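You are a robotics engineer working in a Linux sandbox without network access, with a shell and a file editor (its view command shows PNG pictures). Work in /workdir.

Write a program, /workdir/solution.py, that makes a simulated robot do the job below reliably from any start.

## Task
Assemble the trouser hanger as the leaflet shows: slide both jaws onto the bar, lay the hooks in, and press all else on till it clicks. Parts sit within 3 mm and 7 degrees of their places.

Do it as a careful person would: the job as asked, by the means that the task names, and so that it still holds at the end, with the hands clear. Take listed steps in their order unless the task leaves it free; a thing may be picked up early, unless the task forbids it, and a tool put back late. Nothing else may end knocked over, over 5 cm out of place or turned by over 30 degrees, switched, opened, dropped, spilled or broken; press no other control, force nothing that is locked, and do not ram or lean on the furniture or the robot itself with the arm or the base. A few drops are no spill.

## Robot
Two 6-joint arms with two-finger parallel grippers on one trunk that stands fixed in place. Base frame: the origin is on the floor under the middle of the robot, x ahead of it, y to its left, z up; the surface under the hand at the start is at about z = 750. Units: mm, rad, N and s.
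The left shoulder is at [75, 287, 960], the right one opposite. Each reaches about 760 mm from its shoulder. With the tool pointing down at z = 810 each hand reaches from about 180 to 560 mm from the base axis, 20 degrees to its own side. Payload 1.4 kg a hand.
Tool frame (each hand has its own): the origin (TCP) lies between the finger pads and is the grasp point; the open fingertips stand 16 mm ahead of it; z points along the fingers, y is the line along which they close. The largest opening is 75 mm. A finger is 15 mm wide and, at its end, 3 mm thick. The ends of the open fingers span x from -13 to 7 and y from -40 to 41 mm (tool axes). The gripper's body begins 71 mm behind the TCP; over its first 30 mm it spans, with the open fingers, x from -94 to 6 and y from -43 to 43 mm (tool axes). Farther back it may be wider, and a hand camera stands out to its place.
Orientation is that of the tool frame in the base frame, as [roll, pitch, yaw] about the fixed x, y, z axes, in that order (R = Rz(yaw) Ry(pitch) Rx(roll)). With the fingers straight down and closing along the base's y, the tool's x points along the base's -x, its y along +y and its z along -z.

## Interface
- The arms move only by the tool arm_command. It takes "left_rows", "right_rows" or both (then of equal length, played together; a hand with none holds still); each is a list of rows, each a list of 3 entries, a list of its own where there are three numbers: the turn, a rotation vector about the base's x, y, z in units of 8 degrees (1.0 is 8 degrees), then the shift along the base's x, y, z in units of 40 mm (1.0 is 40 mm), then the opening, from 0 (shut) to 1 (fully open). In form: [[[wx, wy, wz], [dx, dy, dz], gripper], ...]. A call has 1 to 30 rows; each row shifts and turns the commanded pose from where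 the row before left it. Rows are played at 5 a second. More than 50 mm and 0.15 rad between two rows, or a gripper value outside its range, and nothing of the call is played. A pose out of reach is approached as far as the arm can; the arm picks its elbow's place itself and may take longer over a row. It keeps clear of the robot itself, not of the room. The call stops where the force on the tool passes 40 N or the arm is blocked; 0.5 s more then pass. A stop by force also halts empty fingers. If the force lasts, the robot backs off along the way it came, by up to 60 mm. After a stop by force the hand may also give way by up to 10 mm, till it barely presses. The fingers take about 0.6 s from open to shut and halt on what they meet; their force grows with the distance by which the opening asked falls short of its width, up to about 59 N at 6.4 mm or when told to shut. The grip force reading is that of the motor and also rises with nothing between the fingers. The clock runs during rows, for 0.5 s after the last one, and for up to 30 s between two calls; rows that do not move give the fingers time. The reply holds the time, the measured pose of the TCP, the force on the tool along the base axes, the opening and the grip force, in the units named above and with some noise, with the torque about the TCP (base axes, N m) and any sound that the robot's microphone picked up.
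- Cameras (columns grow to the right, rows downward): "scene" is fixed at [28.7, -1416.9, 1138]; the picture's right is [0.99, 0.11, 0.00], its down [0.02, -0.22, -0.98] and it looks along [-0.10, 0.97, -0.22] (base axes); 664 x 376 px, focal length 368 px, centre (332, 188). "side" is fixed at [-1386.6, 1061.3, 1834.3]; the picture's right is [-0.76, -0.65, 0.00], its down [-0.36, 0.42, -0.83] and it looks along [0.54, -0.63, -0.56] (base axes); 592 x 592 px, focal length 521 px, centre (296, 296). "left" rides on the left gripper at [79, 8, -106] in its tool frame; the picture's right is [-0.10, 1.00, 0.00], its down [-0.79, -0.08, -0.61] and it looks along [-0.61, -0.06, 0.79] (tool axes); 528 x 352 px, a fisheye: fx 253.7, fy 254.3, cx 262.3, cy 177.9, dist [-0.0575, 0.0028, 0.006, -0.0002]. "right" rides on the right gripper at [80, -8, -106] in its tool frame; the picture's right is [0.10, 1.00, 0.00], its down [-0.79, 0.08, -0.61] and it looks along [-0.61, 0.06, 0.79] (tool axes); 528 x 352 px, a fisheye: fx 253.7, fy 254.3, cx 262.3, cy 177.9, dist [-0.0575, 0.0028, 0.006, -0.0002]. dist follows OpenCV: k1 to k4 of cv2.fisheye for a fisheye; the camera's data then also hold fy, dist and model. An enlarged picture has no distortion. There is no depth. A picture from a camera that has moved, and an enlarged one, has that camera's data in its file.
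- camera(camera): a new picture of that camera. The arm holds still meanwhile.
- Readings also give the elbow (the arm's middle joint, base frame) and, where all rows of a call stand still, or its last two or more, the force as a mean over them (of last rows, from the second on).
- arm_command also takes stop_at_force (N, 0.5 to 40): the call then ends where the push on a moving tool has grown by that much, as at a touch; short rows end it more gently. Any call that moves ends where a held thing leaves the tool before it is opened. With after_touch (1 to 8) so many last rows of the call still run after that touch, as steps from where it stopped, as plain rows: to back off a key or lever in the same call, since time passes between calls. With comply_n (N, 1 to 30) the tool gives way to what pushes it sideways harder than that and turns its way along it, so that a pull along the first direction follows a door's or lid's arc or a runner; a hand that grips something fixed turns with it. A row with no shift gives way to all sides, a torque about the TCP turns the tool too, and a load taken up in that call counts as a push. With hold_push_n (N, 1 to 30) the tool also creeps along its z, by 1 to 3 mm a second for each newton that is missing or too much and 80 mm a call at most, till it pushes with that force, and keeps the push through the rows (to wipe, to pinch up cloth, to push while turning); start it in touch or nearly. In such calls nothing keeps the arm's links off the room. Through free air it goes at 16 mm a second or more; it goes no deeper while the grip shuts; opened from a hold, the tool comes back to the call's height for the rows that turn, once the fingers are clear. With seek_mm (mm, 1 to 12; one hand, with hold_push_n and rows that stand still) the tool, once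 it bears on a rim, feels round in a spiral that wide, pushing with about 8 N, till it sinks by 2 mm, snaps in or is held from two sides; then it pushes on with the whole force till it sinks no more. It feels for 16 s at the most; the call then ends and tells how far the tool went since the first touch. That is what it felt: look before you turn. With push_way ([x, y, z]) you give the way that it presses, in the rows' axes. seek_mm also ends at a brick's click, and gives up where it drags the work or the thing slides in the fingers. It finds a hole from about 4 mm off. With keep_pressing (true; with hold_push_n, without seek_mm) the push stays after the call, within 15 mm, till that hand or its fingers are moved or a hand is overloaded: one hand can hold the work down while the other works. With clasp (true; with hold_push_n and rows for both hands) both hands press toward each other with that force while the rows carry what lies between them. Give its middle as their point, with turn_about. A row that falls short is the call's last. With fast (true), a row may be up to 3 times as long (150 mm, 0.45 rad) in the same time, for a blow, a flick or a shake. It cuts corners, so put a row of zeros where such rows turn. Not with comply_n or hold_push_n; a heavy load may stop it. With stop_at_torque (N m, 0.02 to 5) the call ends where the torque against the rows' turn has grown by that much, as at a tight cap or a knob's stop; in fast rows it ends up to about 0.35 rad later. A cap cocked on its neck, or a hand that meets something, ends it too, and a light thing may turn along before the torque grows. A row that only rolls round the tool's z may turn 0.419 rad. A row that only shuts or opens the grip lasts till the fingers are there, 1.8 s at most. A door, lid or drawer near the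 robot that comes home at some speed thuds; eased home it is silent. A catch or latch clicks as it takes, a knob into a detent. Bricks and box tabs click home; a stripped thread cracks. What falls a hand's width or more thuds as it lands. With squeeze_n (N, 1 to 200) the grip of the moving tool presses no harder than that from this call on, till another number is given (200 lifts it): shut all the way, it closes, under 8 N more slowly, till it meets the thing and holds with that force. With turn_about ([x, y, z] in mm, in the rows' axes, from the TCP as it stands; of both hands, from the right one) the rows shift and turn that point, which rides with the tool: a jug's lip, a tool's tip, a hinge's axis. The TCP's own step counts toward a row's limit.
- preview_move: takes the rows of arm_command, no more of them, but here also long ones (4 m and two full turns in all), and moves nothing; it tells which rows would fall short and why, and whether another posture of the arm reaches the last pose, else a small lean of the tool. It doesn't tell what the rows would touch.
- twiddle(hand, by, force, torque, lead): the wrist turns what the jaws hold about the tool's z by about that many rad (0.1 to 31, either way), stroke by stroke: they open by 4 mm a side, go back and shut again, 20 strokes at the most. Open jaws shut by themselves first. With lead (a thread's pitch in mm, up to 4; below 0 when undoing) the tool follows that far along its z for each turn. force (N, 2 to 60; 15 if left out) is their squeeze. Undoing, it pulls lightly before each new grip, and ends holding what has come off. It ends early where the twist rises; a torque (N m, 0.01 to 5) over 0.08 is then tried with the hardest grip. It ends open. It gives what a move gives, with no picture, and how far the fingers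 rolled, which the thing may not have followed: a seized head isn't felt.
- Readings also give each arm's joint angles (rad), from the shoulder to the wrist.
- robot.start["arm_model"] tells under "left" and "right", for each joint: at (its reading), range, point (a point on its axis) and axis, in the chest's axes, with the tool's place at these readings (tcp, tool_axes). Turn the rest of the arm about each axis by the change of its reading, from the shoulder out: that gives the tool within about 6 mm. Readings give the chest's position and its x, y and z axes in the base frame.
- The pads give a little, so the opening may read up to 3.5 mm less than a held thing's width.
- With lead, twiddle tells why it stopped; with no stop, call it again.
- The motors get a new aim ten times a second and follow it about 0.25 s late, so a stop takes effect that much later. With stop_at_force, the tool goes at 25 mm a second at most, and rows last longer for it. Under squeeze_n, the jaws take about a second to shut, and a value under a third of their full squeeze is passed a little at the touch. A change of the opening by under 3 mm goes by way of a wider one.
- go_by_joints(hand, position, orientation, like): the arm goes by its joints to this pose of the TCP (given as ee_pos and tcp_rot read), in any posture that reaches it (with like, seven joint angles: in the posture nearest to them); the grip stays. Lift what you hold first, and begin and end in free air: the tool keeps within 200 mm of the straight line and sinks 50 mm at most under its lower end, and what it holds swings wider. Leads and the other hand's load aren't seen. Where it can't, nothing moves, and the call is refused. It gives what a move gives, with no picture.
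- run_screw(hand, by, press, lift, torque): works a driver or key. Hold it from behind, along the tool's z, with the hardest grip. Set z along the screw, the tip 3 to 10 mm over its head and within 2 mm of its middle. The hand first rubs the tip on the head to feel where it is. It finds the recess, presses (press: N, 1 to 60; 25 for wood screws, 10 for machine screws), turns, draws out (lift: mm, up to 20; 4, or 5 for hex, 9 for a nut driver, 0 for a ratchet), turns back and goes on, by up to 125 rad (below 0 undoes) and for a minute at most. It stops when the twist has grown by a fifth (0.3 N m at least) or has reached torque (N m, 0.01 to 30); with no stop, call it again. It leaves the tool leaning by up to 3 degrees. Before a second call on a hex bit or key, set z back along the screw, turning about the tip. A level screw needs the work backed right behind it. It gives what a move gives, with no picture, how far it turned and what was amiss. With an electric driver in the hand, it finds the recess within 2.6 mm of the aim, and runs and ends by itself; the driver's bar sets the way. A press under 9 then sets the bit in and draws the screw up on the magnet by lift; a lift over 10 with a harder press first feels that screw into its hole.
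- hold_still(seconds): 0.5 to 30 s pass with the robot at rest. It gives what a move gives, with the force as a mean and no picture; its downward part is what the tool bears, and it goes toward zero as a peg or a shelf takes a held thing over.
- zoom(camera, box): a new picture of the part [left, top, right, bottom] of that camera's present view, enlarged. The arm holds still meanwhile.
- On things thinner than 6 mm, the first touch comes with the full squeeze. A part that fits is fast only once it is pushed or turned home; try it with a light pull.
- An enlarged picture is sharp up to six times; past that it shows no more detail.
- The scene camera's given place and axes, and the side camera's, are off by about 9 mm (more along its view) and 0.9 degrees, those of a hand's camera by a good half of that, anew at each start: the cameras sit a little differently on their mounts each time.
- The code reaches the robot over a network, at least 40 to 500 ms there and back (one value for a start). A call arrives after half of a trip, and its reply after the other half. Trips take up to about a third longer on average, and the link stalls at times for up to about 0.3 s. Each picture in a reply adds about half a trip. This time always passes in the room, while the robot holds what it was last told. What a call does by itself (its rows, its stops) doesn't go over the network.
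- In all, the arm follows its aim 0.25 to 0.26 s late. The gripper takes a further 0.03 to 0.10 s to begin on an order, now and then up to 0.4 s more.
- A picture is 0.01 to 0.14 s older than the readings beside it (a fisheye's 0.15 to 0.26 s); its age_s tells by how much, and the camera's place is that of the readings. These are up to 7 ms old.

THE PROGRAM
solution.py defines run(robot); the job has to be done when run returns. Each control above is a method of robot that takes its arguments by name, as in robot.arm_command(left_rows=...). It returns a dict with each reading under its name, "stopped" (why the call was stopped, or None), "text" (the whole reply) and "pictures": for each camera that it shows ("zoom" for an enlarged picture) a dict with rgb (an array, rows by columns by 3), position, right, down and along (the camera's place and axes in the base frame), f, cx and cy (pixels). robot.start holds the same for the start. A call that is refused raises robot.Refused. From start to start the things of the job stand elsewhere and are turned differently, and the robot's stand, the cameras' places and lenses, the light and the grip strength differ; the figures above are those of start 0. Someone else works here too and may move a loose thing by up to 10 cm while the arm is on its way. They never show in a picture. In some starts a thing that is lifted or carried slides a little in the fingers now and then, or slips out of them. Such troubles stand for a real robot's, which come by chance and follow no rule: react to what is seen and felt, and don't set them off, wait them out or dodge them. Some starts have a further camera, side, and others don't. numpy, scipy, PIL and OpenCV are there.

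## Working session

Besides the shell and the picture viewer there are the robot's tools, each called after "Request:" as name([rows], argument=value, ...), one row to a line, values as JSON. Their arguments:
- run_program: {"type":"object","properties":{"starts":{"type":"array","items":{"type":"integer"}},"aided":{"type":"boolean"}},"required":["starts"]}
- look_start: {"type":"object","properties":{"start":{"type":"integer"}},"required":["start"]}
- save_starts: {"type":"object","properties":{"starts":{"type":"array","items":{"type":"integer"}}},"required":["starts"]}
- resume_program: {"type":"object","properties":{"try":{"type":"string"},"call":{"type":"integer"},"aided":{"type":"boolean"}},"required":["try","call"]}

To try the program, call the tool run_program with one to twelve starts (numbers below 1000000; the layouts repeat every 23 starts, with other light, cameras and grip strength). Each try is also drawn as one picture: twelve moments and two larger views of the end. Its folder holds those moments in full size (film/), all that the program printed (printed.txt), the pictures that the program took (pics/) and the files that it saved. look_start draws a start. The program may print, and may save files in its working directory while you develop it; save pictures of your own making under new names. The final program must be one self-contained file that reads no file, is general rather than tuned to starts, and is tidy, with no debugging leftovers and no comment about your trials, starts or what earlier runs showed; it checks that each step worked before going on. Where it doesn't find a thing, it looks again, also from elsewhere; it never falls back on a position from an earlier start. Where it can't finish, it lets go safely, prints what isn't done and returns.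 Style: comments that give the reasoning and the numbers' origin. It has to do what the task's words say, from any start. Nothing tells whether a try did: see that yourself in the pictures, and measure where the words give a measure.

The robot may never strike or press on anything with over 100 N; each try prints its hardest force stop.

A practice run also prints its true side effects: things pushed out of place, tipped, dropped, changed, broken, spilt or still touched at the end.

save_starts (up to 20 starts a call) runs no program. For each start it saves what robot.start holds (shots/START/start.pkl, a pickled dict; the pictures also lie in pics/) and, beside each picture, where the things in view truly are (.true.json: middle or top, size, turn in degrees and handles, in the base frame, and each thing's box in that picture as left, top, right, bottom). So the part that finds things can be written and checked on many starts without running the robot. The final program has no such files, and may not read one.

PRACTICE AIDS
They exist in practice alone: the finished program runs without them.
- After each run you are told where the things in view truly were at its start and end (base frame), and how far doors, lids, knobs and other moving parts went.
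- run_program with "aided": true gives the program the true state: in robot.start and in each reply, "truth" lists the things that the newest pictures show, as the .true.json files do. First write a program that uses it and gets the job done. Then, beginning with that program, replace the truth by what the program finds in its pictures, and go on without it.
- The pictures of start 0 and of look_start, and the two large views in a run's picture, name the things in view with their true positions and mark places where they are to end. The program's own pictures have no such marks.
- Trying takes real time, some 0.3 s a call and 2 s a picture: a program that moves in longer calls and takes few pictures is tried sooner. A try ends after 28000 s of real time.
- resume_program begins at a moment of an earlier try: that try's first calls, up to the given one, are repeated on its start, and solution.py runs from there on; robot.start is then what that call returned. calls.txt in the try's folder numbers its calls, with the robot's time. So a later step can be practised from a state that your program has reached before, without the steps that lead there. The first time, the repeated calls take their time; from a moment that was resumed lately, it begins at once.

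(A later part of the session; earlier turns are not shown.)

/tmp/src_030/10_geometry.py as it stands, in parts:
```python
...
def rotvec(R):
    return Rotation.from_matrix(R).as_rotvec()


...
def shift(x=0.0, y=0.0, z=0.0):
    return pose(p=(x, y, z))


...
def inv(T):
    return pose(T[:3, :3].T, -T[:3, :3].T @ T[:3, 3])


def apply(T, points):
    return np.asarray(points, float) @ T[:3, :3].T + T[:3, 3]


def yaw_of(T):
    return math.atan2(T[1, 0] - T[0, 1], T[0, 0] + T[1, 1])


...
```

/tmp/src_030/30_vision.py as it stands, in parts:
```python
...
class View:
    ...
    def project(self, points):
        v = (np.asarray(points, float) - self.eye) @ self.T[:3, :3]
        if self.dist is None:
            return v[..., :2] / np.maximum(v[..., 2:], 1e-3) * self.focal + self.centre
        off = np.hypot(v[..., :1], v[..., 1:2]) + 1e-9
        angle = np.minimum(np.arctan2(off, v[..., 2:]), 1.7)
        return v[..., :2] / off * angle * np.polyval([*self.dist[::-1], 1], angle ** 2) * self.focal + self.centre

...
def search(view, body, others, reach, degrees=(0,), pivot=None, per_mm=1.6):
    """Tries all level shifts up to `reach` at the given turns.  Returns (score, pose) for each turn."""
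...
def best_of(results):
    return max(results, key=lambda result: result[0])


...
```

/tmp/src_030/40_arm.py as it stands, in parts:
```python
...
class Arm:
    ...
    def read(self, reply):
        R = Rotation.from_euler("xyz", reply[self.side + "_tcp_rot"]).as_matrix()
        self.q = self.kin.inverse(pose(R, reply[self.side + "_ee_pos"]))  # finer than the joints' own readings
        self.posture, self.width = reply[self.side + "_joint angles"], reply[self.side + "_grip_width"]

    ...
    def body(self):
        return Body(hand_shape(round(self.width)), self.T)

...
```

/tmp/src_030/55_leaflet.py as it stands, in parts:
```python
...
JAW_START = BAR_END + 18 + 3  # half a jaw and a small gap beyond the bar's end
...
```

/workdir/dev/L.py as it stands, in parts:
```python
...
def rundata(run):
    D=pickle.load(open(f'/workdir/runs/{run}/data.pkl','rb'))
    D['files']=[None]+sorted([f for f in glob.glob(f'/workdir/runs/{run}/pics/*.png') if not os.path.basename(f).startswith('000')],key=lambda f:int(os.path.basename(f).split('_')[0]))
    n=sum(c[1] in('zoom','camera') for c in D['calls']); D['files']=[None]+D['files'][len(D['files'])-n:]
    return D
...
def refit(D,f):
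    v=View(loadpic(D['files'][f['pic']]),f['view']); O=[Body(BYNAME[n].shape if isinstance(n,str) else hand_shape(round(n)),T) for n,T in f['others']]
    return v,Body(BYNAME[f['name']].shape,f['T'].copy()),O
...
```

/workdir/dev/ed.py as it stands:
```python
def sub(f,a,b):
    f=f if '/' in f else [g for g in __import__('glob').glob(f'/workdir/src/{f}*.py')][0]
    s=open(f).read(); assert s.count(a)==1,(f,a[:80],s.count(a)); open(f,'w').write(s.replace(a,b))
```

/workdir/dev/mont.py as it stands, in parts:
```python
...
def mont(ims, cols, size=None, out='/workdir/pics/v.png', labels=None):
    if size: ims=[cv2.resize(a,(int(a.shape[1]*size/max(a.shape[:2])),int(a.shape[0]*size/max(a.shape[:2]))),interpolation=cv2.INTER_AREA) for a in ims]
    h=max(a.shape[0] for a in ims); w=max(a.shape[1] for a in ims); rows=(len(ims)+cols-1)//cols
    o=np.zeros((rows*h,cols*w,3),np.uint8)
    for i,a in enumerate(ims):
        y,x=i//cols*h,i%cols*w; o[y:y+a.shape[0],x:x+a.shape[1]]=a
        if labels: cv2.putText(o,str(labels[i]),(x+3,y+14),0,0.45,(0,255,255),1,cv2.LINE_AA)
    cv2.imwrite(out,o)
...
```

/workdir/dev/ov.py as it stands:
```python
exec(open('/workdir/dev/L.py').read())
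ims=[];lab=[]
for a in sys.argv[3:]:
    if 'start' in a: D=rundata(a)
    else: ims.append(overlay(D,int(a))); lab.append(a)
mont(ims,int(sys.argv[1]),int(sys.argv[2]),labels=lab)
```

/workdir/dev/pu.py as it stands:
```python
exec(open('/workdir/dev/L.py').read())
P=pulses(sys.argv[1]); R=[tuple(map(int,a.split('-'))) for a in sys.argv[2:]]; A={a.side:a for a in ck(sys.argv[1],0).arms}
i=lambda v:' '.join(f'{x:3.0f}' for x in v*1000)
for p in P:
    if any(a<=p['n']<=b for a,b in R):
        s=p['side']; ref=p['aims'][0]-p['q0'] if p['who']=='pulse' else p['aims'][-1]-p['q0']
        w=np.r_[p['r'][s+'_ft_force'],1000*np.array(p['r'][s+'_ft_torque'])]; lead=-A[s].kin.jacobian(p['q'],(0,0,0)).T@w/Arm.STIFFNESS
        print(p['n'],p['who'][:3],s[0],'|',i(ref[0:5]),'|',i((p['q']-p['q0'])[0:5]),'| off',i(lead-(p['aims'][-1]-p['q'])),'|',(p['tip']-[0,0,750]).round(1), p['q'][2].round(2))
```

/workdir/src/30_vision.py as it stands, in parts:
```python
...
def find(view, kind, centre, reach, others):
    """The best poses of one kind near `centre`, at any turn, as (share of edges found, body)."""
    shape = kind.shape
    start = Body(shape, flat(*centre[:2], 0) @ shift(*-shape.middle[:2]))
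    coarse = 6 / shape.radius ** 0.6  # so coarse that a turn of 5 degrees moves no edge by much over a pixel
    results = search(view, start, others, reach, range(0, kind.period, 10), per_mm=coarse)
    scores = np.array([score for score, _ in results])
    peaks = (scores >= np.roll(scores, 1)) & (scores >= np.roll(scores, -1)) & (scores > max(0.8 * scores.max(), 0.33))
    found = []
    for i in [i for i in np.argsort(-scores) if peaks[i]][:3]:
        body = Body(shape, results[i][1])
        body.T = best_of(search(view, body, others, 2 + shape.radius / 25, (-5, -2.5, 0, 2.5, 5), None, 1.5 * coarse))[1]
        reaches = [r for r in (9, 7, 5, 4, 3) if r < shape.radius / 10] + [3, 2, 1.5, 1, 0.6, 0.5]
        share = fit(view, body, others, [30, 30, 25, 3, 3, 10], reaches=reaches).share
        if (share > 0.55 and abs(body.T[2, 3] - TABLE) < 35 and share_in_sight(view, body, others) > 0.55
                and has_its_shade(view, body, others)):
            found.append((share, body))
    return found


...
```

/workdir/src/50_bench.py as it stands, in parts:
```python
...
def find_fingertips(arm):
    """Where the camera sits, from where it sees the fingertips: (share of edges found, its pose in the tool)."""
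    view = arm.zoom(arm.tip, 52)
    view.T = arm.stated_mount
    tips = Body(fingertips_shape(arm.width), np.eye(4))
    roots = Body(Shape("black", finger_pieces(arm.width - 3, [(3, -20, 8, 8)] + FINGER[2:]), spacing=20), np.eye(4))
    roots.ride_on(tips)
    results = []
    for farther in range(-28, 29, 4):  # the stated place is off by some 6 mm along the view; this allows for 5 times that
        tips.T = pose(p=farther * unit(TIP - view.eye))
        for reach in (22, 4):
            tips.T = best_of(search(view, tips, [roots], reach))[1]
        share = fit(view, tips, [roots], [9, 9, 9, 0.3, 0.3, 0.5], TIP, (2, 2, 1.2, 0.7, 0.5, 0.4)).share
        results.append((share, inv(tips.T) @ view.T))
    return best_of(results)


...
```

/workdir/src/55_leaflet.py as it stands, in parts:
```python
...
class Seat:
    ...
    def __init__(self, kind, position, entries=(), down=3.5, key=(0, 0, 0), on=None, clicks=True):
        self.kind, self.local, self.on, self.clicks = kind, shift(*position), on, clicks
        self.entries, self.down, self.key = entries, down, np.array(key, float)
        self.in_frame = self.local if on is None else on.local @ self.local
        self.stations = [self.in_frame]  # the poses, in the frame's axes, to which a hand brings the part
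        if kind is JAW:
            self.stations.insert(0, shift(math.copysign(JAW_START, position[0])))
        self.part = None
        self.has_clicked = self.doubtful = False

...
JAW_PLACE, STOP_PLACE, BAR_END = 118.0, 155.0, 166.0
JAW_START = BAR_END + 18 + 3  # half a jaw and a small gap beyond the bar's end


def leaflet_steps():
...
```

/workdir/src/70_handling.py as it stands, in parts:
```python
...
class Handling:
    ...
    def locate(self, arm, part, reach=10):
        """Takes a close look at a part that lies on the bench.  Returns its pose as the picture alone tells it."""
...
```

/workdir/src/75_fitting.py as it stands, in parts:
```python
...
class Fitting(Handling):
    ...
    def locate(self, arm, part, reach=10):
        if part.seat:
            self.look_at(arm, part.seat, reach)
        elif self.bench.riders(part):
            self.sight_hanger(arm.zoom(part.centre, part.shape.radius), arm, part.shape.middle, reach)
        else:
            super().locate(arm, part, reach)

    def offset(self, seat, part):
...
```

```bash
cd /workdir; cat src/80_job.py; cat dev/build.py
```

```text
# --------------------------------------------------------------------------------------
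# The job
# --------------------------------------------------------------------------------------

class Job(Fitting):
    def __init__(self, robot):
        super().__init__(robot)
        self.steps = leaflet_steps()
        self.seats = [seat for step in self.steps for seat in step]
        self.site = None  # the frame's pose for the work
        self.hemmed_in = []  # parts that cannot be gripped while the hanger lies so near
        self.spoilt = []  # outlines of where no part is to be put, lest the same moves go round in circles
        self.refused = robot.Refused

    def seat_for(self, part):
        """Of two like parts the left one goes to the left seat."""
        seats = sorted((seat for seat in self.seats if seat.kind is part.kind and seat.part is None),
                       key=lambda seat: (self.site @ seat.in_frame)[1, 3])
        parts = sorted((other for other in self.bench.parts if other.kind is part.kind and other.seat is None),
                       key=lambda other: other.centre[1])
        return seats[min(parts.index(part), len(seats) - 1)]

    def reserved(self):
        """The cells of the map that are spoilt, or that the hanger and fingers at work on it will need."""
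        layer = np.zeros(self.bench.CELLS, np.uint8)
        seats = [apply(self.site, footprints(seat)) for seat in self.seats]
        for outline in outlines(FRAME.shape, self.site) + seats + self.spoilt:
            self.bench.paint(layer, outline, 1, 24)
        return layer > 0

    def obstacles(self, outlines, gap, but=None):
        return in_the_way([part for part in self.bench.parts if movable(part) and part is not but], outlines, gap)

    def ways_to_seat(self, seat):
        """The grips that seat the part about as easily as the best one does."""
        relief = Relief(self.bench, [part for part in self.bench.parts if part is self.frame or part.seat])
        options = relief.options(seat.kind, self.site @ seat.stations[0], seating=True)
        return [option for option in options if option.effort < min(other.effort for other in options) + 1.5]

    def best_way(self, seat):
        for way in self.ways_to_seat(seat):
            return way
        raise Setback(f"no hand gets at the {seat}")

    def onward_grips(self, part):
        if isinstance(part.kind, Fallen):
            return [Option(0, grip, part.T, set()) for arm in self.arms for grip in turning_grips(arm, part.kind)]
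        return [leave._replace(blockers=set()) for leave in self.ways_to_seat(self.seat_for(part))]

    def make_room(self, part, way, obstacles=(), waiting=()):
        """Sets aside one of the parts that obstruct a way of moving this part.  False if there is none."""
        for obstacle in [*obstacles, *way[0].blockers | way[1].blockers]:
            for option in way:
                hand = apply(option.grip.tool, hand_points(option.grip.arm, option.grip.hold.width))
                self.spoilt.append(apply(option.T, np.vstack([part.shape.corners, hand[hand[:, 2] < CARRY]])))
            self.set_aside(obstacle, waiting)
            return True
        return False

    def set_aside(self, part, waiting=()):
        """Moves a part to a free spot from which it can be seated, or first a part that hems it in."""
        relief = Relief(self.bench, [part])
        takes = [take for take in relief.options(part.kind, part.T) if not take.blockers & set(waiting)]
        lifted = stopover(relief, part, takes, self.onward_grips(part), self.reserved())
        way = lifted or way_in(relief, part)
        if way is None or (way[0].blockers | way[1].blockers) & set(waiting):
            self.hemmed_in, self.site = [part], None
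            self.bench.lose(part)  # so that it, and the mat around it, get a new look
            raise Setback(f"no way to move the {part}")
        if self.make_room(part, way, (), (*waiting, part)):
            return
        if lifted:
            self.spoilt.append(apply(way[1].T, [part.shape.middle]))
            self.pick(part, way[0])
            self.put(way[1])
        else:
            self.draw_in(part, *way)

    def turn_up(self, part):
        """Gives a fallen part a quarter turn, or first moves it to where a hand can do that."""
        relief = Relief(self.bench, [part])
        way = direct_way(relief.options(part.kind, part.T), self.onward_grips(part))
        leave = way and not way[0].blockers and landing(relief, part, way[0].grip, self.reserved())
        if not leave:
            return self.set_aside(part)
        self.pick(part, way[0])
        self.set_down(leave)
        self.bench.lose(part)  # the search for it shows how it has come to rest

    def move_frame(self):
        frame = self.frame
        obstacles = self.obstacles(hanger_outlines(self.bench, frame, self.site), FINGER_ROOM)
        relief = Relief(self.bench, [part for part in self.bench.parts if part is frame or part.seat])
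        covered = any(part.kind is COVER for part in self.bench.riders(frame))
        takes = [take for take in relief.options(FRAME, frame.T) if take.grip.hold.x or not covered]
        way = direct_way(takes, relief.options(FRAME, self.site))
        if way is None:
            self.site = None
            raise Setback("no way to move the frame")
        if not self.make_room(frame, way, obstacles):
            self.pick(frame, way[0])
            self.put(way[1])

    def fill(self, seat):
        """Brings the seat's part into it, or else does what has to be done first."""
        frame = self.frame
        part = next(part for part in self.bench.loose(seat.kind) if self.seat_for(part) is seat)
        leaves = [leave._replace(blockers=leave.blockers - {part}) for leave in self.ways_to_seat(seat)]
        way = direct_way(Relief(self.bench, [part]).options(part.kind, part.T), leaves)
        if way is None:
            return self.set_aside(part)
        if not self.make_room(part, way, self.obstacles([apply(frame.T, footprints(seat))], 14, part)):
            self.pick(part, way[0])
            (self.slide_on if seat.kind is JAW else self.insert)(seat, way[1])
            self.site = frame.T

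    def reexamine(self, seat):
        """Looks afresh at a part that may not sit, and if so takes it off or has it searched for."""
        part, verdicts = seat.part, []
        for arm, T in itertools.islice(self.viewpoints(part.centre, 70), 4):
            self.go(arm, T, 75)
            if seat.kind is not JAW:
                verdicts.append(self.sits(self.first_look_at(arm, seat), arm, seat))
            elif self.sight_jaw(arm, part, 25) and abs(part.local[0, 3]) < BAR_END + 10:
                verdicts.append(True)
            if False in verdicts or verdicts.count(True) == 2:  # an offset may not show from one side
                break
        if False in verdicts:
            return self.pick(part, self.best_way(seat))
        seat.doubtful = False
        if True not in verdicts and not any(later.part for later in self.seats[self.seats.index(seat) + 2:]):
            seat.part = None
            self.bench.lose(part)

    def has_popped(self):
        return sum(seat.has_clicked for seat in self.seats) > sum(arm.clicks - arm.pops for arm in self.arms)

    def press_popped(self):
        """A sound does not tell which part came out again; most likely it is the latest, or one near that."""
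        clicked = [seat for seat in self.seats if seat.has_clicked]
        clicked.sort(key=lambda seat, last=clicked[-1]: np.linalg.norm(seat.part.centre - last.part.centre))
        if not any(self.press_on(seat) for seat in clicked[:4]):
            self.arms[0].pops -= 1
            print("a part was heard to come loose, but none near it clicks when pressed")

    def is_done(self, seat, tolerance):
        if seat.part is None or seat.doubtful:
            return False
        if seat.kind is JAW:
            return abs(self.offset(seat, seat.part)[0]) < tolerance
        return seat.has_clicked or not seat.clicks

    def open_seats(self):
        """Work on a jaw shifts it a little, so the jaws are set exactly only when all else is done."""
        return next(filter(None, ([seat for seat in self.seats if not self.is_done(seat, tolerance)]
                                  for tolerance in (6, 1.4))), [])

    def advance(self, seat):
        """Does one handling that brings the seat nearer to being done."""
        for kind in self.bench.missing():
            if kind in (FRAME, seat.kind) or (kind in self.bench.last_seen and self.searches[kind] < 6):
                return self.look_for(kind)
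        frame = self.frame
        if self.frame_astray:
            self.site = None
            return self.find_hanger()
        if self.site is None or all(way.effort > 3.5 for way in self.ways_to_seat(seat)):
            self.site = choose_site(self.bench, frame, self.open_seats(), self.hemmed_in)
        if apart(frame.shape, frame.T, self.site) > SITE_TOLERANCE:
            return self.move_frame()
        self.site = frame.T
        fallen = [part for part in self.bench.parts if isinstance(part.kind, Fallen)]
        if fallen:
            self.turn_up(fallen[0])
        elif seat.part is None:
            seat.doubtful = False
            self.fill(seat)
        elif seat.doubtful:
            self.reexamine(seat)
        elif seat.kind is JAW:
            self.adjust_jaw(seat, self.best_way(seat).grip)
        else:
            seat.has_clicked = self.press_on(seat) or self.press_on(seat)
            if not seat.has_clicked:
                seat.doubtful = True
                self.pick(seat.part, self.best_way(seat))
                raise Setback(f"the {seat} does not click")

    def inspect(self):
        """A last look at both jaws, the only parts that can still have moved."""
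        for seat in self.seats:
            if seat.kind is JAW:
                arm, T = next(self.viewpoints(seat.part.centre, 45))
                self.go(arm, T, 75)
                self.follow_jaw(arm, seat, 12)

    def recover(self):
        """After a setback: a part that is still held goes back onto the mat, and the hands go up."""
        for arm in self.arms:
            part = arm.load
            if part:
                arm.fingers(0)
                if arm.width > 3:
                    relief = Relief(self.bench, [part] + self.bench.riders(part))
                    self.set_down(spot_near(relief, part, arm.take) or arm.take)
                arm.load = None
                self.mislay(part)
            if arm.lowest(arm.T) < CARRY - 6:
                self.let_go(arm, 4)

    def mislay(self, part):
        """Has a part searched for that may have slipped or fallen."""
        part.ride_on(None)
        part.T = flat(*part.T[:2, 3], yaw_of(part.T))
        if self.bench.riders(part):
            self.frame_astray = True
        else:
            self.bench.lose(part)

    def assemble(self):
        """Goes on till all is done, or till ten setbacks or forty handlings in a row have brought no progress."""
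        fewest, setbacks, handlings = np.inf, 0, 0
        while setbacks < 10 and handlings < 40:
            self.grip_in_use = None
            handlings += 1
            try:
                self.recover()
                if self.has_popped() and not self.frame_astray:
                    self.press_popped()
                elif self.open_seats() or self.frame_astray:
                    self.advance((self.open_seats() or self.seats)[0])
                else:
                    self.inspect()
                    if not self.open_seats():
                        return
            except (Setback, self.refused) as setback:
                print(setback)
                setbacks += 1
                self.spoilt = []
                if self.grip_in_use:
                    self.grip_in_use.failures += 1
            if len(self.open_seats()) < fewest:
                fewest, setbacks, handlings, self.spoilt = len(self.open_seats()), 0, 0, []

    def withdraw(self):
        """Leaves the hands empty and clear of the work."""
        for action in (self.recover, self.recover, *(functools.partial(self.park, arm) for arm in self.arms)):
            with reported():
                action()


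def run(robot):
    job = Job(robot)
    try:
        job.survey()
        job.assemble()
    except Exception as error:  # whatever went wrong, the hands still have to let go and get clear
        print(f"Giving up after {error!r}")
    job.withdraw()
    undone = ", ".join(map(str, job.open_seats()))
    print(f"Not done: {undone}." if undone else "The hanger is assembled.")
import sys,glob
src='\n\n'.join(open(f).read() for f in sorted(glob.glob('/workdir/src/*.py')))
if len(sys.argv)==1:
    import re; src=re.sub(r'\n *note\(.*','',src)
cfg=dict(a.split('=') for a in sys.argv[1:] if '=' in a)
if cfg: src+=f'\nCFG={cfg!r}\n'
for extra in [a for a in sys.argv[1:] if '=' not in a]: src+='\n\n'+open(f'/workdir/dev/{extra}.py').read()
open('/workdir/solution.py','w').write(src); compile(src,'solution.py','exec'); print(len(src.splitlines()),'lines')
```

```bash
cd /workdir; python3 - <<'EOF'
exec(open('/workdir/dev/ed.py').read())
sub('75','''            super().locate(arm, part, reach)
''','''            return super().locate(arm, part, reach)
        return part.T
''')
EOF
cat runs/031_start42/printed.txt; grep -n -B10 -A8 "not on the bar" runs/031_start42/log.txt | grep -v CHECKP | cut -c1-150 | head -60;  grep -n -B16 -A10 "not ready" runs/031_start75/log.txt | grep -v CHECKP | cut -c1-150
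```

```text
the end stop has been moved
the large hook has slipped
the jaw on the left is not on the bar
the jaw on the left is not on the bar
OPEN: []
real 2732 cpu 95
151-[708 p235 788s] >> pick end stop <left hold(0, 0, 5, 90, 20) lean 0 cost 0.2 at [339. 153.] 151>
152-[716 p238 802s]    fit locate end stop 0.97/146 [-0.58  0.29 -1.42] [0.4 0.5 0. ]
153-[722 p239 809s] >> set_down <left hold(0, 0, 5, 90, 20) lean 0 cost 0.2 at [350. 175.] 90>
154-[735 p243 823s]    fit locate end stop 0.97/141 [-0.79  0.14 -1.94] [ 0.5  0.5 -0.4]
156-[735 p243 823s] ==== advance jaw on the left
157-[735 p243 823s] >> pick jaw <left hold(0.0, 0.0, 12.0, 0.0, 36.0) lean 0 cost 0.3 at [441. 342.] -120>
158-[747 p247 835s] >> slide_on jaw on the left <left hold(0.0, 0.0, 12.0, 0.0, 36.0) lean 0 cost 0.3 at [414. 116.] -90>
159-[765 p251 855s]    fit sight_jaw jaw 0.87/355 [-0.79 -0.31 -0.03] [0.3 0.1 2.7]
160-[765 p251 855s] jaw [-181.4    -4.19   -0.05] 2.67 0.87
161:[765 p251 855s] SETBACK the jaw on the left is not on the bar
163-[767 p251 858s] ==== advance jaw on the left
164-[767 p251 858s] >> reexamine jaw on the left
165-[770 p252 861s]    fit sight_jaw jaw 0.85/452 [-0.29 -0.62 -0.38] [ 0.3 -0.1  2.8]
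166-[770 p252 861s] jaw [-181.59   -4.26   -0.42] 2.83 0.85
167-[773 p253 865s]    fit sight_jaw jaw 0.81/437 [-1.29 -0.06 -0.36] [ 0.1 -0.   2.7]
168-[773 p253 865s] jaw [-181.57   -4.3    -0.39] 2.71 0.81
169-[776 p254 871s]    fit sight_jaw jaw 0.83/410 [ 1.34 -0.91 -0.36] [ 0.2  0.2 -1. ]
--
177-[787 p257 898s] ==== advance jaw on the left
178-[787 p257 898s] >> set_aside jaw
179-[787 p257 898s] >> pick jaw <left hold(0, 0, 5, 90, 20) lean 0 cost 1.0 at [411. 100.] -88>
180-[810 p264 919s] >> set_down <left hold(0, 0, 5, 90, 20) lean 0 cost 1.0 at [466. 175.] -90>
182-[822 p266 932s] ==== advance jaw on the left
183-[822 p266 932s] >> pick jaw <left hold(0.0, 0.0, 12.0, 0.0, 36.0) lean 10 cost 0.6 at [466. 175.] -90>
184-[838 p270 950s] >> slide_on jaw on the left <left hold(0.0, 0.0, 12.0, 0.0, 36.0) lean 10 cost 0.6 at [415. 105.] -90>
185-[850 p274 962s] jaw [-181.56   -4.21    0.08] 4.25 0.87
186:[850 p274 962s] SETBACK the jaw on the left is not on the bar
188-[852 p274 965s] ==== advance jaw on the left
189-[852 p274 965s] >> reexamine jaw on the left
190-[855 p275 968s] jaw [-181.42   -4.44   -0.36] 4.44 0.85
191-[858 p276 973s] jaw [-181.43   -4.51   -0.39] 4.28 0.81
192-[861 p277 978s] jaw [-181.64   -4.7    -0.39] 4.47 0.83
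193-[866 p278 992s]    fit sight_jaw jaw 0.67/422 [-0.35 -0.23 -0.24] [-0.4 -0.5 -0.2]
194-[866 p278 992s] jaw [-182.22   -4.42   -0.24] 3.77 0.67
156-[769 p297 833s]    fit refit end stop 0.77/87 [-0.28  0.14 -0.21] [-0.3  2.2 -0.5]
157-[771 p298 836s]    fit refit end stop 0.62/87 [ 0.53 -0.13 -0.07] [0.1 1.6 0.4]
158-[771 p298 836s]    fit refit end stop 0.76/90 [ 0.79 -0.09 -1.65] [0.5 2.5 0.6]
159-[773 p299 838s] aligned [0.43 0.82 9.45]
160-[776 p299 841s] entered [-1.08 -1.69  5.35]
161-[793 p304 854s] aligned [0.2  1.08 6.78]
162-[799 p304 860s] entered [-0.81 -1.77  1.98]
163-[800 p304 862s] pressed 4 [-1.52 -2.18  1.  ]
164-[801 p304 865s] pressed 10 [-1.82 -2.09  1.01]
165-[802 p304 867s] pressed 14 [-1.72 -1.96  1.21]
166-[805 p305 870s] sits end stop on the left 0.9 [ 0.3  -0.02 -0.04] [-0.6  -0.1  -0.52]
168-[805 p305 870s] ==== advance end stop on the left
169-[805 p305 870s] >> press_on end stop on the left
170-[808 p306 876s] jaw [-119.15    0.06    0.25] -0.68 0.79
171-[809 p307 876s] sits end stop on the left 0.88 [-0.07 -1.16  3.79] [ 9.99 -0.87 -0.4 ]
172:[809 p307 876s] SETBACK the end stop on the left is not ready to be pressed
174-[809 p307 876s] ==== advance end stop on the left
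175-[809 p307 876s] >> reexamine end stop on the left
176-[812 p308 880s] jaw [-118.48    0.24   -0.15] -0.85 0.87
177-[813 p309 880s] sits end stop on the left 0.93 [0.57 0.   0.45] [ 0.3   0.76 -0.3 ]
178-[816 p310 885s] jaw [-118.86   -0.38    0.42] -0.6 0.83
179-[817 p311 885s] sits end stop on the left 0.93 [ 0.33 -0.54  0.27] [ 0.51 -0.7  -0.37]
181-[817 p311 885s] ==== advance end stop on the left
182-[817 p311 885s] >> press_on end stop on the left
```

```bash
cd /workdir; python3 dev/pu.py 031_start42 747-766 | cut -c1-120; python3 dev/pu.py 031_start42 838-851 | cut -c1-120; python3 dev/ov.py 3 520 031_start42 249 250 251 272 273 274; grep -h -A3 ">> slide_on" runs/03[01]_*/log.txt | grep "\] jaw" | awk 'NR%1==0' | sed 's/.*jaw \[//; s/\]//' | awk '{if ($1>150||$1<-150) printf "%.0f/%.1f/%.0f ", $1,$2,$4}'
```

```text
748 fol l | 488  70 -140  76  -5 | 492  71 -142  76 -13 | off   6   3  -1  -2  -8   3 | [410.3 113.3  47.9] 1.41
752 fol l |  -5  50  49 -102   4 |  -6  49  58 -107   0 | off  -4  -3   5 -22  11  -6 | [409.4 116.7  14.1] 1.47
754 pul l |  -0  35   1 -46   1 |  -3   1  -2 -10  -1 | off  -1  -2  -5 -19   1  -5 | [412.6 116.2  13.6] 1.47
755 pul l |   1   1   2  32 -33 |   0  -1   3   4  -5 | off  -4   4  20 115  15 -14 | [410.6 116.1  13.8] 1.47
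756 pul l |   1  35   0 -29   0 |   3  -0   2 -13   2 | off   4   4  12  42  -2   0 | [412.6 114.1  13. ] 1.47
757 pul l |  -1   3  -1  45  34 |  -2   1  -2  15   5 | off  -3  -7  -8 -25   4   1 | [410.3 117.   13.6] 1.47
758 pul l |   0   3   0 -25 -30 |  -2   1  -1  -0  -3 | off  -2  -9 -16 -77  -6   3 | [410.6 116.9  13.5] 1.47
759 pul l |   1   3   1 -29 -32 |  -0  -1   1  -3  -3 | off  -4   4   4  -7  10  -2 | [410.8 116.2  13.4] 1.47
760 pul l |   1  40   0  -4  -1 |  -0  -1   1  -1   0 | off  -8  -8  -0   6  21 -11 | [410.6 116.3  13.4] 1.47
761 pul l |   1  47  -0  -4  -1 |   1  -1   4  -2  -0 | off  -0   1  16  73  -1  -4 | [409.8 116.4  13.1] 1.47
762 pul l |   1  58  -3  -4  -1 |  -0   7  -3   2  -1 | off  -6   3  -7 -38   8  -0 | [409.  116.7  11.2] 1.47
763 fin l |   1   3  -1  -4  -1 |   0  -1   1  -0  -0 | off  -2 -11 -11 -56   1   2 | [408.9 116.7  11.3] 1.47
764 fol l |  53  40 -83  35   5 |  48  39 -80  44  16 | off  -7 -12 -24 -147  10  18 | [410.6  95.7  12.2] 1.39
766 fin l |   1   3  -1  -4  -1 |  -1  -1   2  -2   1 | off   2  -9 -11 -83 -14   8 | [411.1  96.1  12.3] 1.39
839 fol l | 207 -68 113 -27  45 | 211 -63 109 -26  41 | off   3   9   3  37   5   1 | [412.5 102.7  47.9] 1.62
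843 fol l |  -7  55  44 -102  -7 |  -7  58  38 -95  -7 | off  -1  -3 -13 -14   5  -5 | [413.2 104.9  16.9] 1.65
845 pul l |  -1  49  -1 -21  -0 |  -2   7   0  -4   0 | off  -1   3  -0 -16   1   1 | [413.1 105.8  14.2] 1.65
846 pul l |   0 -56  -2   2  -0 |  -0  -6  -0   0   0 | off  -2 -13 -15 -88   2   8 | [414.1 105.5  16.4] 1.65
847 pul l |   0  46  -1   2  -0 |   0   6   1  -2  -0 | off   2   7  -1 -26 -12   6 | [413.1 105.9  13.9] 1.65
848 fin l |   0   2  -2   2  -0 |   0   0   0   0   0 | off  -3  -3   3  10   9  -6 | [413.1 105.9  13.9] 1.65
849 fol l |  49  30 -65  31   1 |  47  34 -72  47   6 | off   6  -2 -13  -0 -24   6 | [412.1  83.8  16. ] 1.58
851 fin l |   0   2  -2   2  -0 |   0   1  -1   2   2 | off  10  -5  -6 -36 -31  14 | [412.1  83.9  16. ] 1.58
-169/1.0/-5 167/0.5/3 -166/1.5/-6 167/0.3/3 -168/0.7/-3 167/0.8/4 -164/1.0/-5 166/-0.4/1 -167/0.4/-4 167/0.6/3 -165/2.5/-5 -170/0.1/-2 166/1.2/6 166/1.0/6 -165/0.8/-4 167/0.8/5 -166/0.8/-4 167/0.4/4 -166/1.4/-6 166/1.3/6 -167/1.5/-6 167/0.2/3 -165/1.0/-5 165/1.3/6 -164/0.9/-5 165/0.2/3 -165/1.3/-6 167/1.0/5 -166/1.2/-6 167/0.8/5 -167/1.0/-5 -181/-4.2/3 -182/-4.2/4 -167/0.8/-4 165/1.1/5 -167/1.2/-6 167/0.7/4 -168/0.6/-3 167/0.6/5 -167/0.9/-5 168/0.5/3 -168/1.7/-7 167/0.0/3 -166/1.2/-5 166/-0.2/3 
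```

View /workdir/pics/v.png

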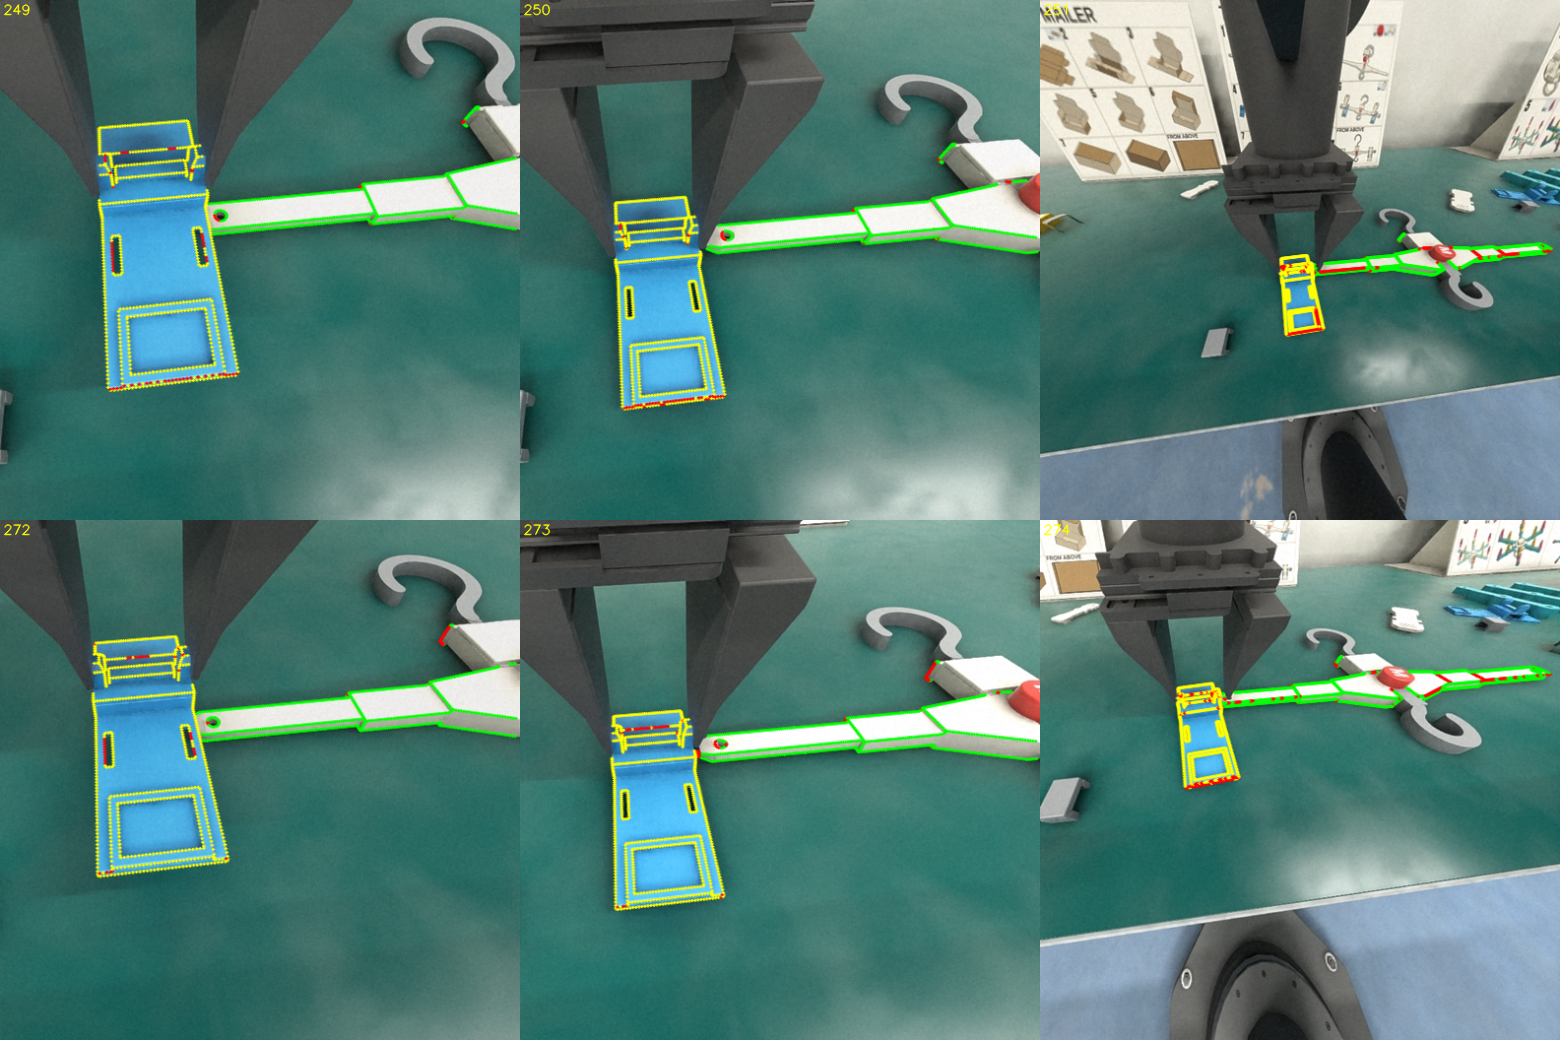

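```bash
cd /workdir; cat > /tmp/t.py <<'EOF'
exec(open('/workdir/dev/L.py').read())
D=rundata('031_start42')
for pic in (249,250,251,252,272,273,274,275)+tuple(range(290,300)):
    F={f['name']:f for f in D['fits'] if f['pic']==pic}
    if 'frame' in F and 'jaw' in F:
        A,B=F['frame']['T'],F['jaw']['T']; r=inv(A)@B
        print(pic,'bar end',apply(A,(-166,0,0)),np.degrees(yaw_of(A)).round(1),'jaw',B[:3,3],'rel',r[:3,3],np.degrees(rotvec(r[:3,:3])))
ims=[]
for pic in (250,251,252,273,274,275):
    f=[f for f in D['fits'] if f['pic']==pic and f['name']=='frame'][-1]; v,b,O=refit(D,f); c=v.project(apply(b.T,(-172,0,6))); r=np.linalg.norm(v.project(apply(b.T,(-135,0,6)))-c)
    im=cv2.getRectSubPix(np.ascontiguousarray(v.rgb[:,:,::-1]),(int(2*r),int(2*r)),tuple(map(float,c))); ims.append(cv2.resize(im[::-1,::-1],(450,450),interpolation=cv2.INTER_CUBIC))
mont(ims,3,450)
EOF
OMP_NUM_THREADS=1 python3 /tmp/t.py; grep -n -A14 "^def jaw_shape" src/20_shapes.py;  grep -n -A16 "^def frame_shape" src/20_shapes.py
```

```text
249 bar end [413.98  95.08 750.83] -90.3 jaw [413.02 113.22 786.46] rel [-184.36   -1.11   35.51] [-0.27 -0.05 -0.04]
250 bar end [413.64  95.03 750.36] -90.5 jaw [411.93 116.97 752.77] rel [-187.93   -1.89    2.32] [-0.21  0.02 -0.24]
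251 bar end [414.22  83.76 750.26] -90.9 jaw [410.26  99.22 750.22] rel [-181.4    -4.19   -0.05] [0.3  0.05 2.67]
252 bar end [415.29  84.65 750.23] -90.8 jaw [411.24 100.29 749.85] rel [-181.59   -4.26   -0.42] [ 0.34 -0.06  2.83]
272 bar end [414.98  83.74 751.17] -90.4 jaw [413.84 103.12 783.98] rel [-185.68   -1.31   32.62] [-0.17  0.45  0.13]
273 bar end [414.62  84.49 750.98] -90.4 jaw [414.39 105.46 753.09] rel [-186.97   -0.38    2.01] [-0.22  0.41 -0.09]
274 bar end [415.31  71.53 750.27] -91.1 jaw [411.39  87.16 750.35] rel [-181.56   -4.21    0.08] [0.29 0.18 4.25]
275 bar end [415.88  73.24 749.96] -90.9 jaw [411.68  88.73 749.61] rel [-181.42   -4.44   -0.36] [ 0.56 -0.07  4.44]
295 bar end [415.11  71.75 751.24] -90.6 jaw [414.05  92.89 784.52] rel [-187.46   -1.32   33.07] [-0.16  0.44  0.06]
296 bar end [415.2   73.1  750.98] -90.5 jaw [414.1   93.29 753.78] rel [-186.19   -1.31    2.71] [ 0.11  0.53 -0.17]
297 bar end [414.89  72.07 750.18] -90.7 jaw [415.67  73.06 750.13] rel [-167.      0.77   -0.05] [ 0.21 -0.03 -3.5 ]
298 bar end [414.6  71.6 750.1] -90.7 jaw [414.77  53.71 750.01] rel [-148.12    0.39   -0.08] [ 0.2  -0.08 -2.42]
299 bar end [415.89  71.63 749.74] -90.8 jaw [415.34  33.33 749.76] rel [-127.7     0.02    0.02] [ 0.27 -0.11 -1.75]
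139:def jaw_shape():
140-    tunnel = pair(box(-18, 18, 6.6, 10, 2.5, 9.1), axis=1) + [box(-18, 18, -10, 10, 9.1, 11.6)]
141-    hinge = pair(box(13.2, 18, -4, 4, 11.6, 19.8) + rect(14.75, 18, -2.2, 2.2, 22.6))
142-    pocket = pair(box(11.55, 13.95, -59.55, -44.45, 2.5, 5)) + [
143-        box(-13.95, 13.95, y0, y1, 2.5, 5) for y0, y1 in ((-44.45, -42), (-62, -59.55))]
144-    plate_and_ridge = [box(-18, 18, -62, 30, 0, 2.5), box(-11.95, 11.95, -2.5, 2.5, 11.6, 14.6)]
145-    return Shape("blue", plate_and_ridge + tunnel + hinge + pocket, pair(rect(12.33, 15.08, -30.66, -17.34, 2.5)))
146-
147-
148-def lever_shape():
149-    halves = ([(9.94, 30.1), (17, 22.1), (17, 4.64)], [(12.6, 4.64), (12.6, -4.64)], [(17, -4.64), (17, -12.05)],
150-              [(12.6, -12.05), (12.6, -33.85)], [(12.6, -33.85), (17, -41.8), (17, -57.75), (12.8, -61.9)])
151-    return Shape("white", [np.vstack(pair(prism(half, 3.9, 7.6))) for half in halves])
152-
153-
115:def frame_shape():
116-    top, floor = 11.83, 2.35
117-    hub = pair(prism([(7.35, -20), (14.09, -20), (51.9, -8.03), (51.9, 8.03), (14.09, 13), (7.35, 13)], 0, top))
118-    slot = [box(-7.35, 7.35, -20, 8.33, 0, floor), box(-7.35, 7.35, 8.33, 14.08, 0, top)]
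119-    neck = (pair(box(7.34, 14.09, 13, 22.35, 0, top)) + pair(box(3.86, 14.09, 22.35, 44.07, 0, top))
120-            + pair(box(14.09, 17, 41.15, 44.07, 0, top)) + [box(-7.34, 7.34, 14.08, 44.07, 0, floor)])
121-    bar = (pair(box(51.9, 90, -8.03, 8.03, 2.3, 9.7))
122-           + pair(box(90, 160, -6.04, 6.04, 3.55, 8.53) + [(166, y, z) for y in (-3.3, 3.3) for z in (4.8, 7.2)]))
123-    post = [circle(0, 0, 2.5, floor) + circle(0, 0, 2.5, 16.5) + circle(0, 0, 1.74, 19.05)]
124-    return Shape("white", hub + slot + neck + bar + post, pair(circle(155, 0, 2.5, 8.53)), fillet=0.28)
125-
126-
127-def large_hook_shape():
128-    line = [(0, 50.55), (0.08, 53.7), (1.78, 58.2), (5.53, 62.7), (11.5, 66.9), (17.15, 71.2)]
129-    return Shape("grey", band(line + arc(88, 24, -33, 195, 20), 8.15, 10.45)
130-                 + [box(-3.47, 3.47, 22.1, 50.55, 3.8, 10.45), box(-6.96, 6.96, 14.5, 22.1, 3.8, 10.45)])
131-
```

View /workdir/pics/v.png

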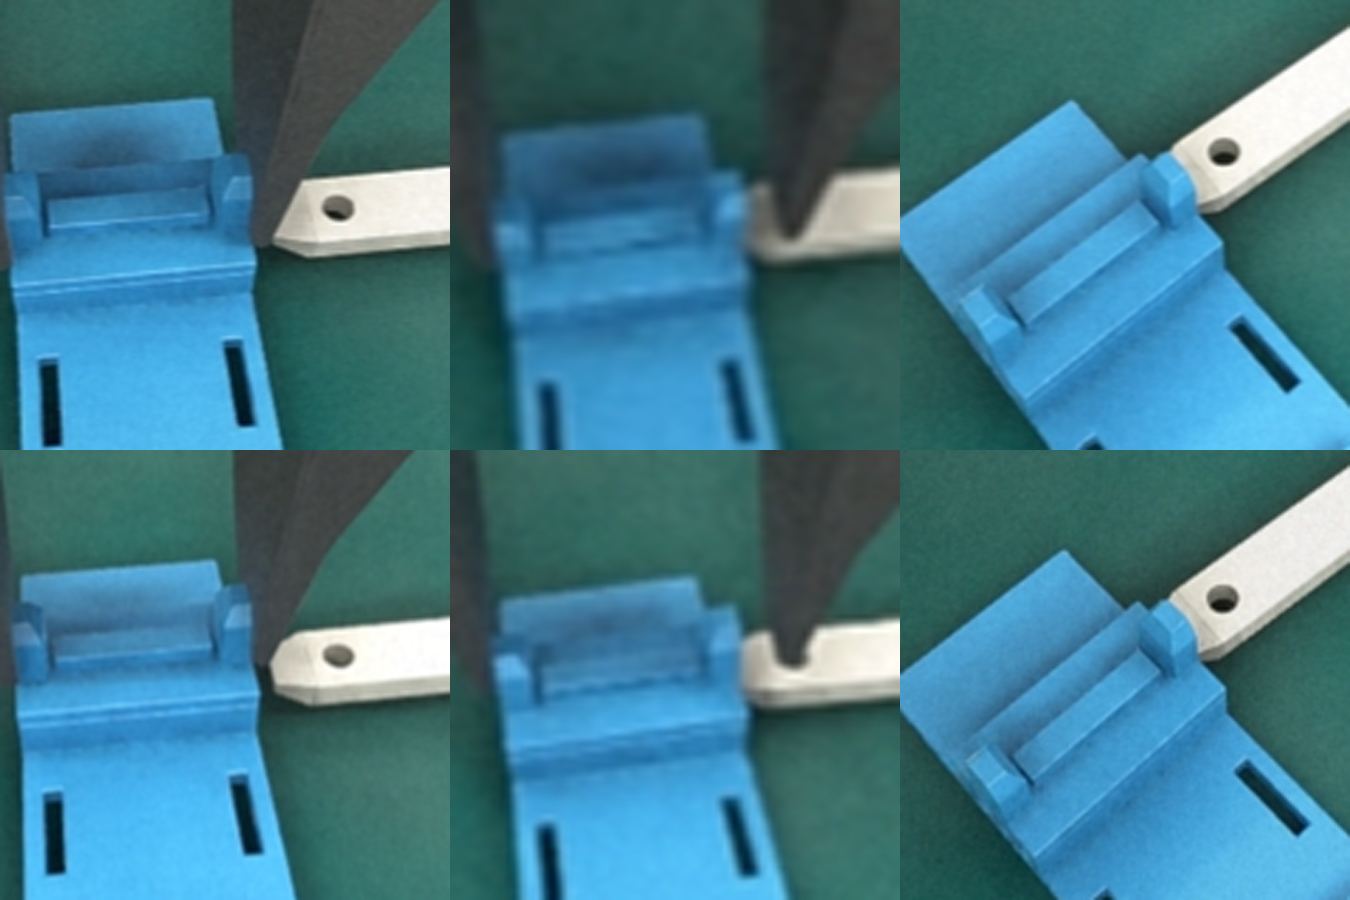

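```bash
cd /workdir; python3 - <<'EOF'
exec(open('/workdir/dev/ed.py').read())
sub('55','shift(math.copysign(JAW_START, position[0])))','shift(math.copysign(JAW_START, position[0]), JAW_VEER))')
sub('55','''beyond the bar's end
''','''beyond the bar's end
JAW_VEER = 0.9  # pushed beside its middle, a jaw veers by about this much in crossing that gap
''')
sub('50','''    for farther in range(-28, 29, 4):  # the stated place is off by some 6 mm along the view; this allows for 5 times that
''','''    for farther in range(-28, 29, 4):  # about five times the 6 mm by which the stated place is off along the view
''')
sub('30','''        body.T = best_of(search(view, body, others, 2 + shape.radius / 25, (-5, -2.5, 0, 2.5, 5), None, 1.5 * coarse))[1]
''','''        turns = (-5, -2.5, 0, 2.5, 5)
        body.T = best_of(search(view, body, others, 2 + shape.radius / 25, turns, per_mm=1.5 * coarse))[1]
''')
EOF
python3 dev/build.py; python3 dev/names.py; awk 'length>120 {print FILENAME": "FNR": "$0}' src/*.py | grep -v "note('"
```

```text
2451 lines
undefined set()
unused {'_', 'run', '__str__'}
bad globals set()
long []
```

```bash
cd /workdir; rm -rf /tmp/src_032; cp -r src /tmp/src_032; python3 dev/build.py dbg max=3000; df -h /workdir | tail -1
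```

```text
2584 lines
/dev/vda        252G   13G   69G  16% /
```

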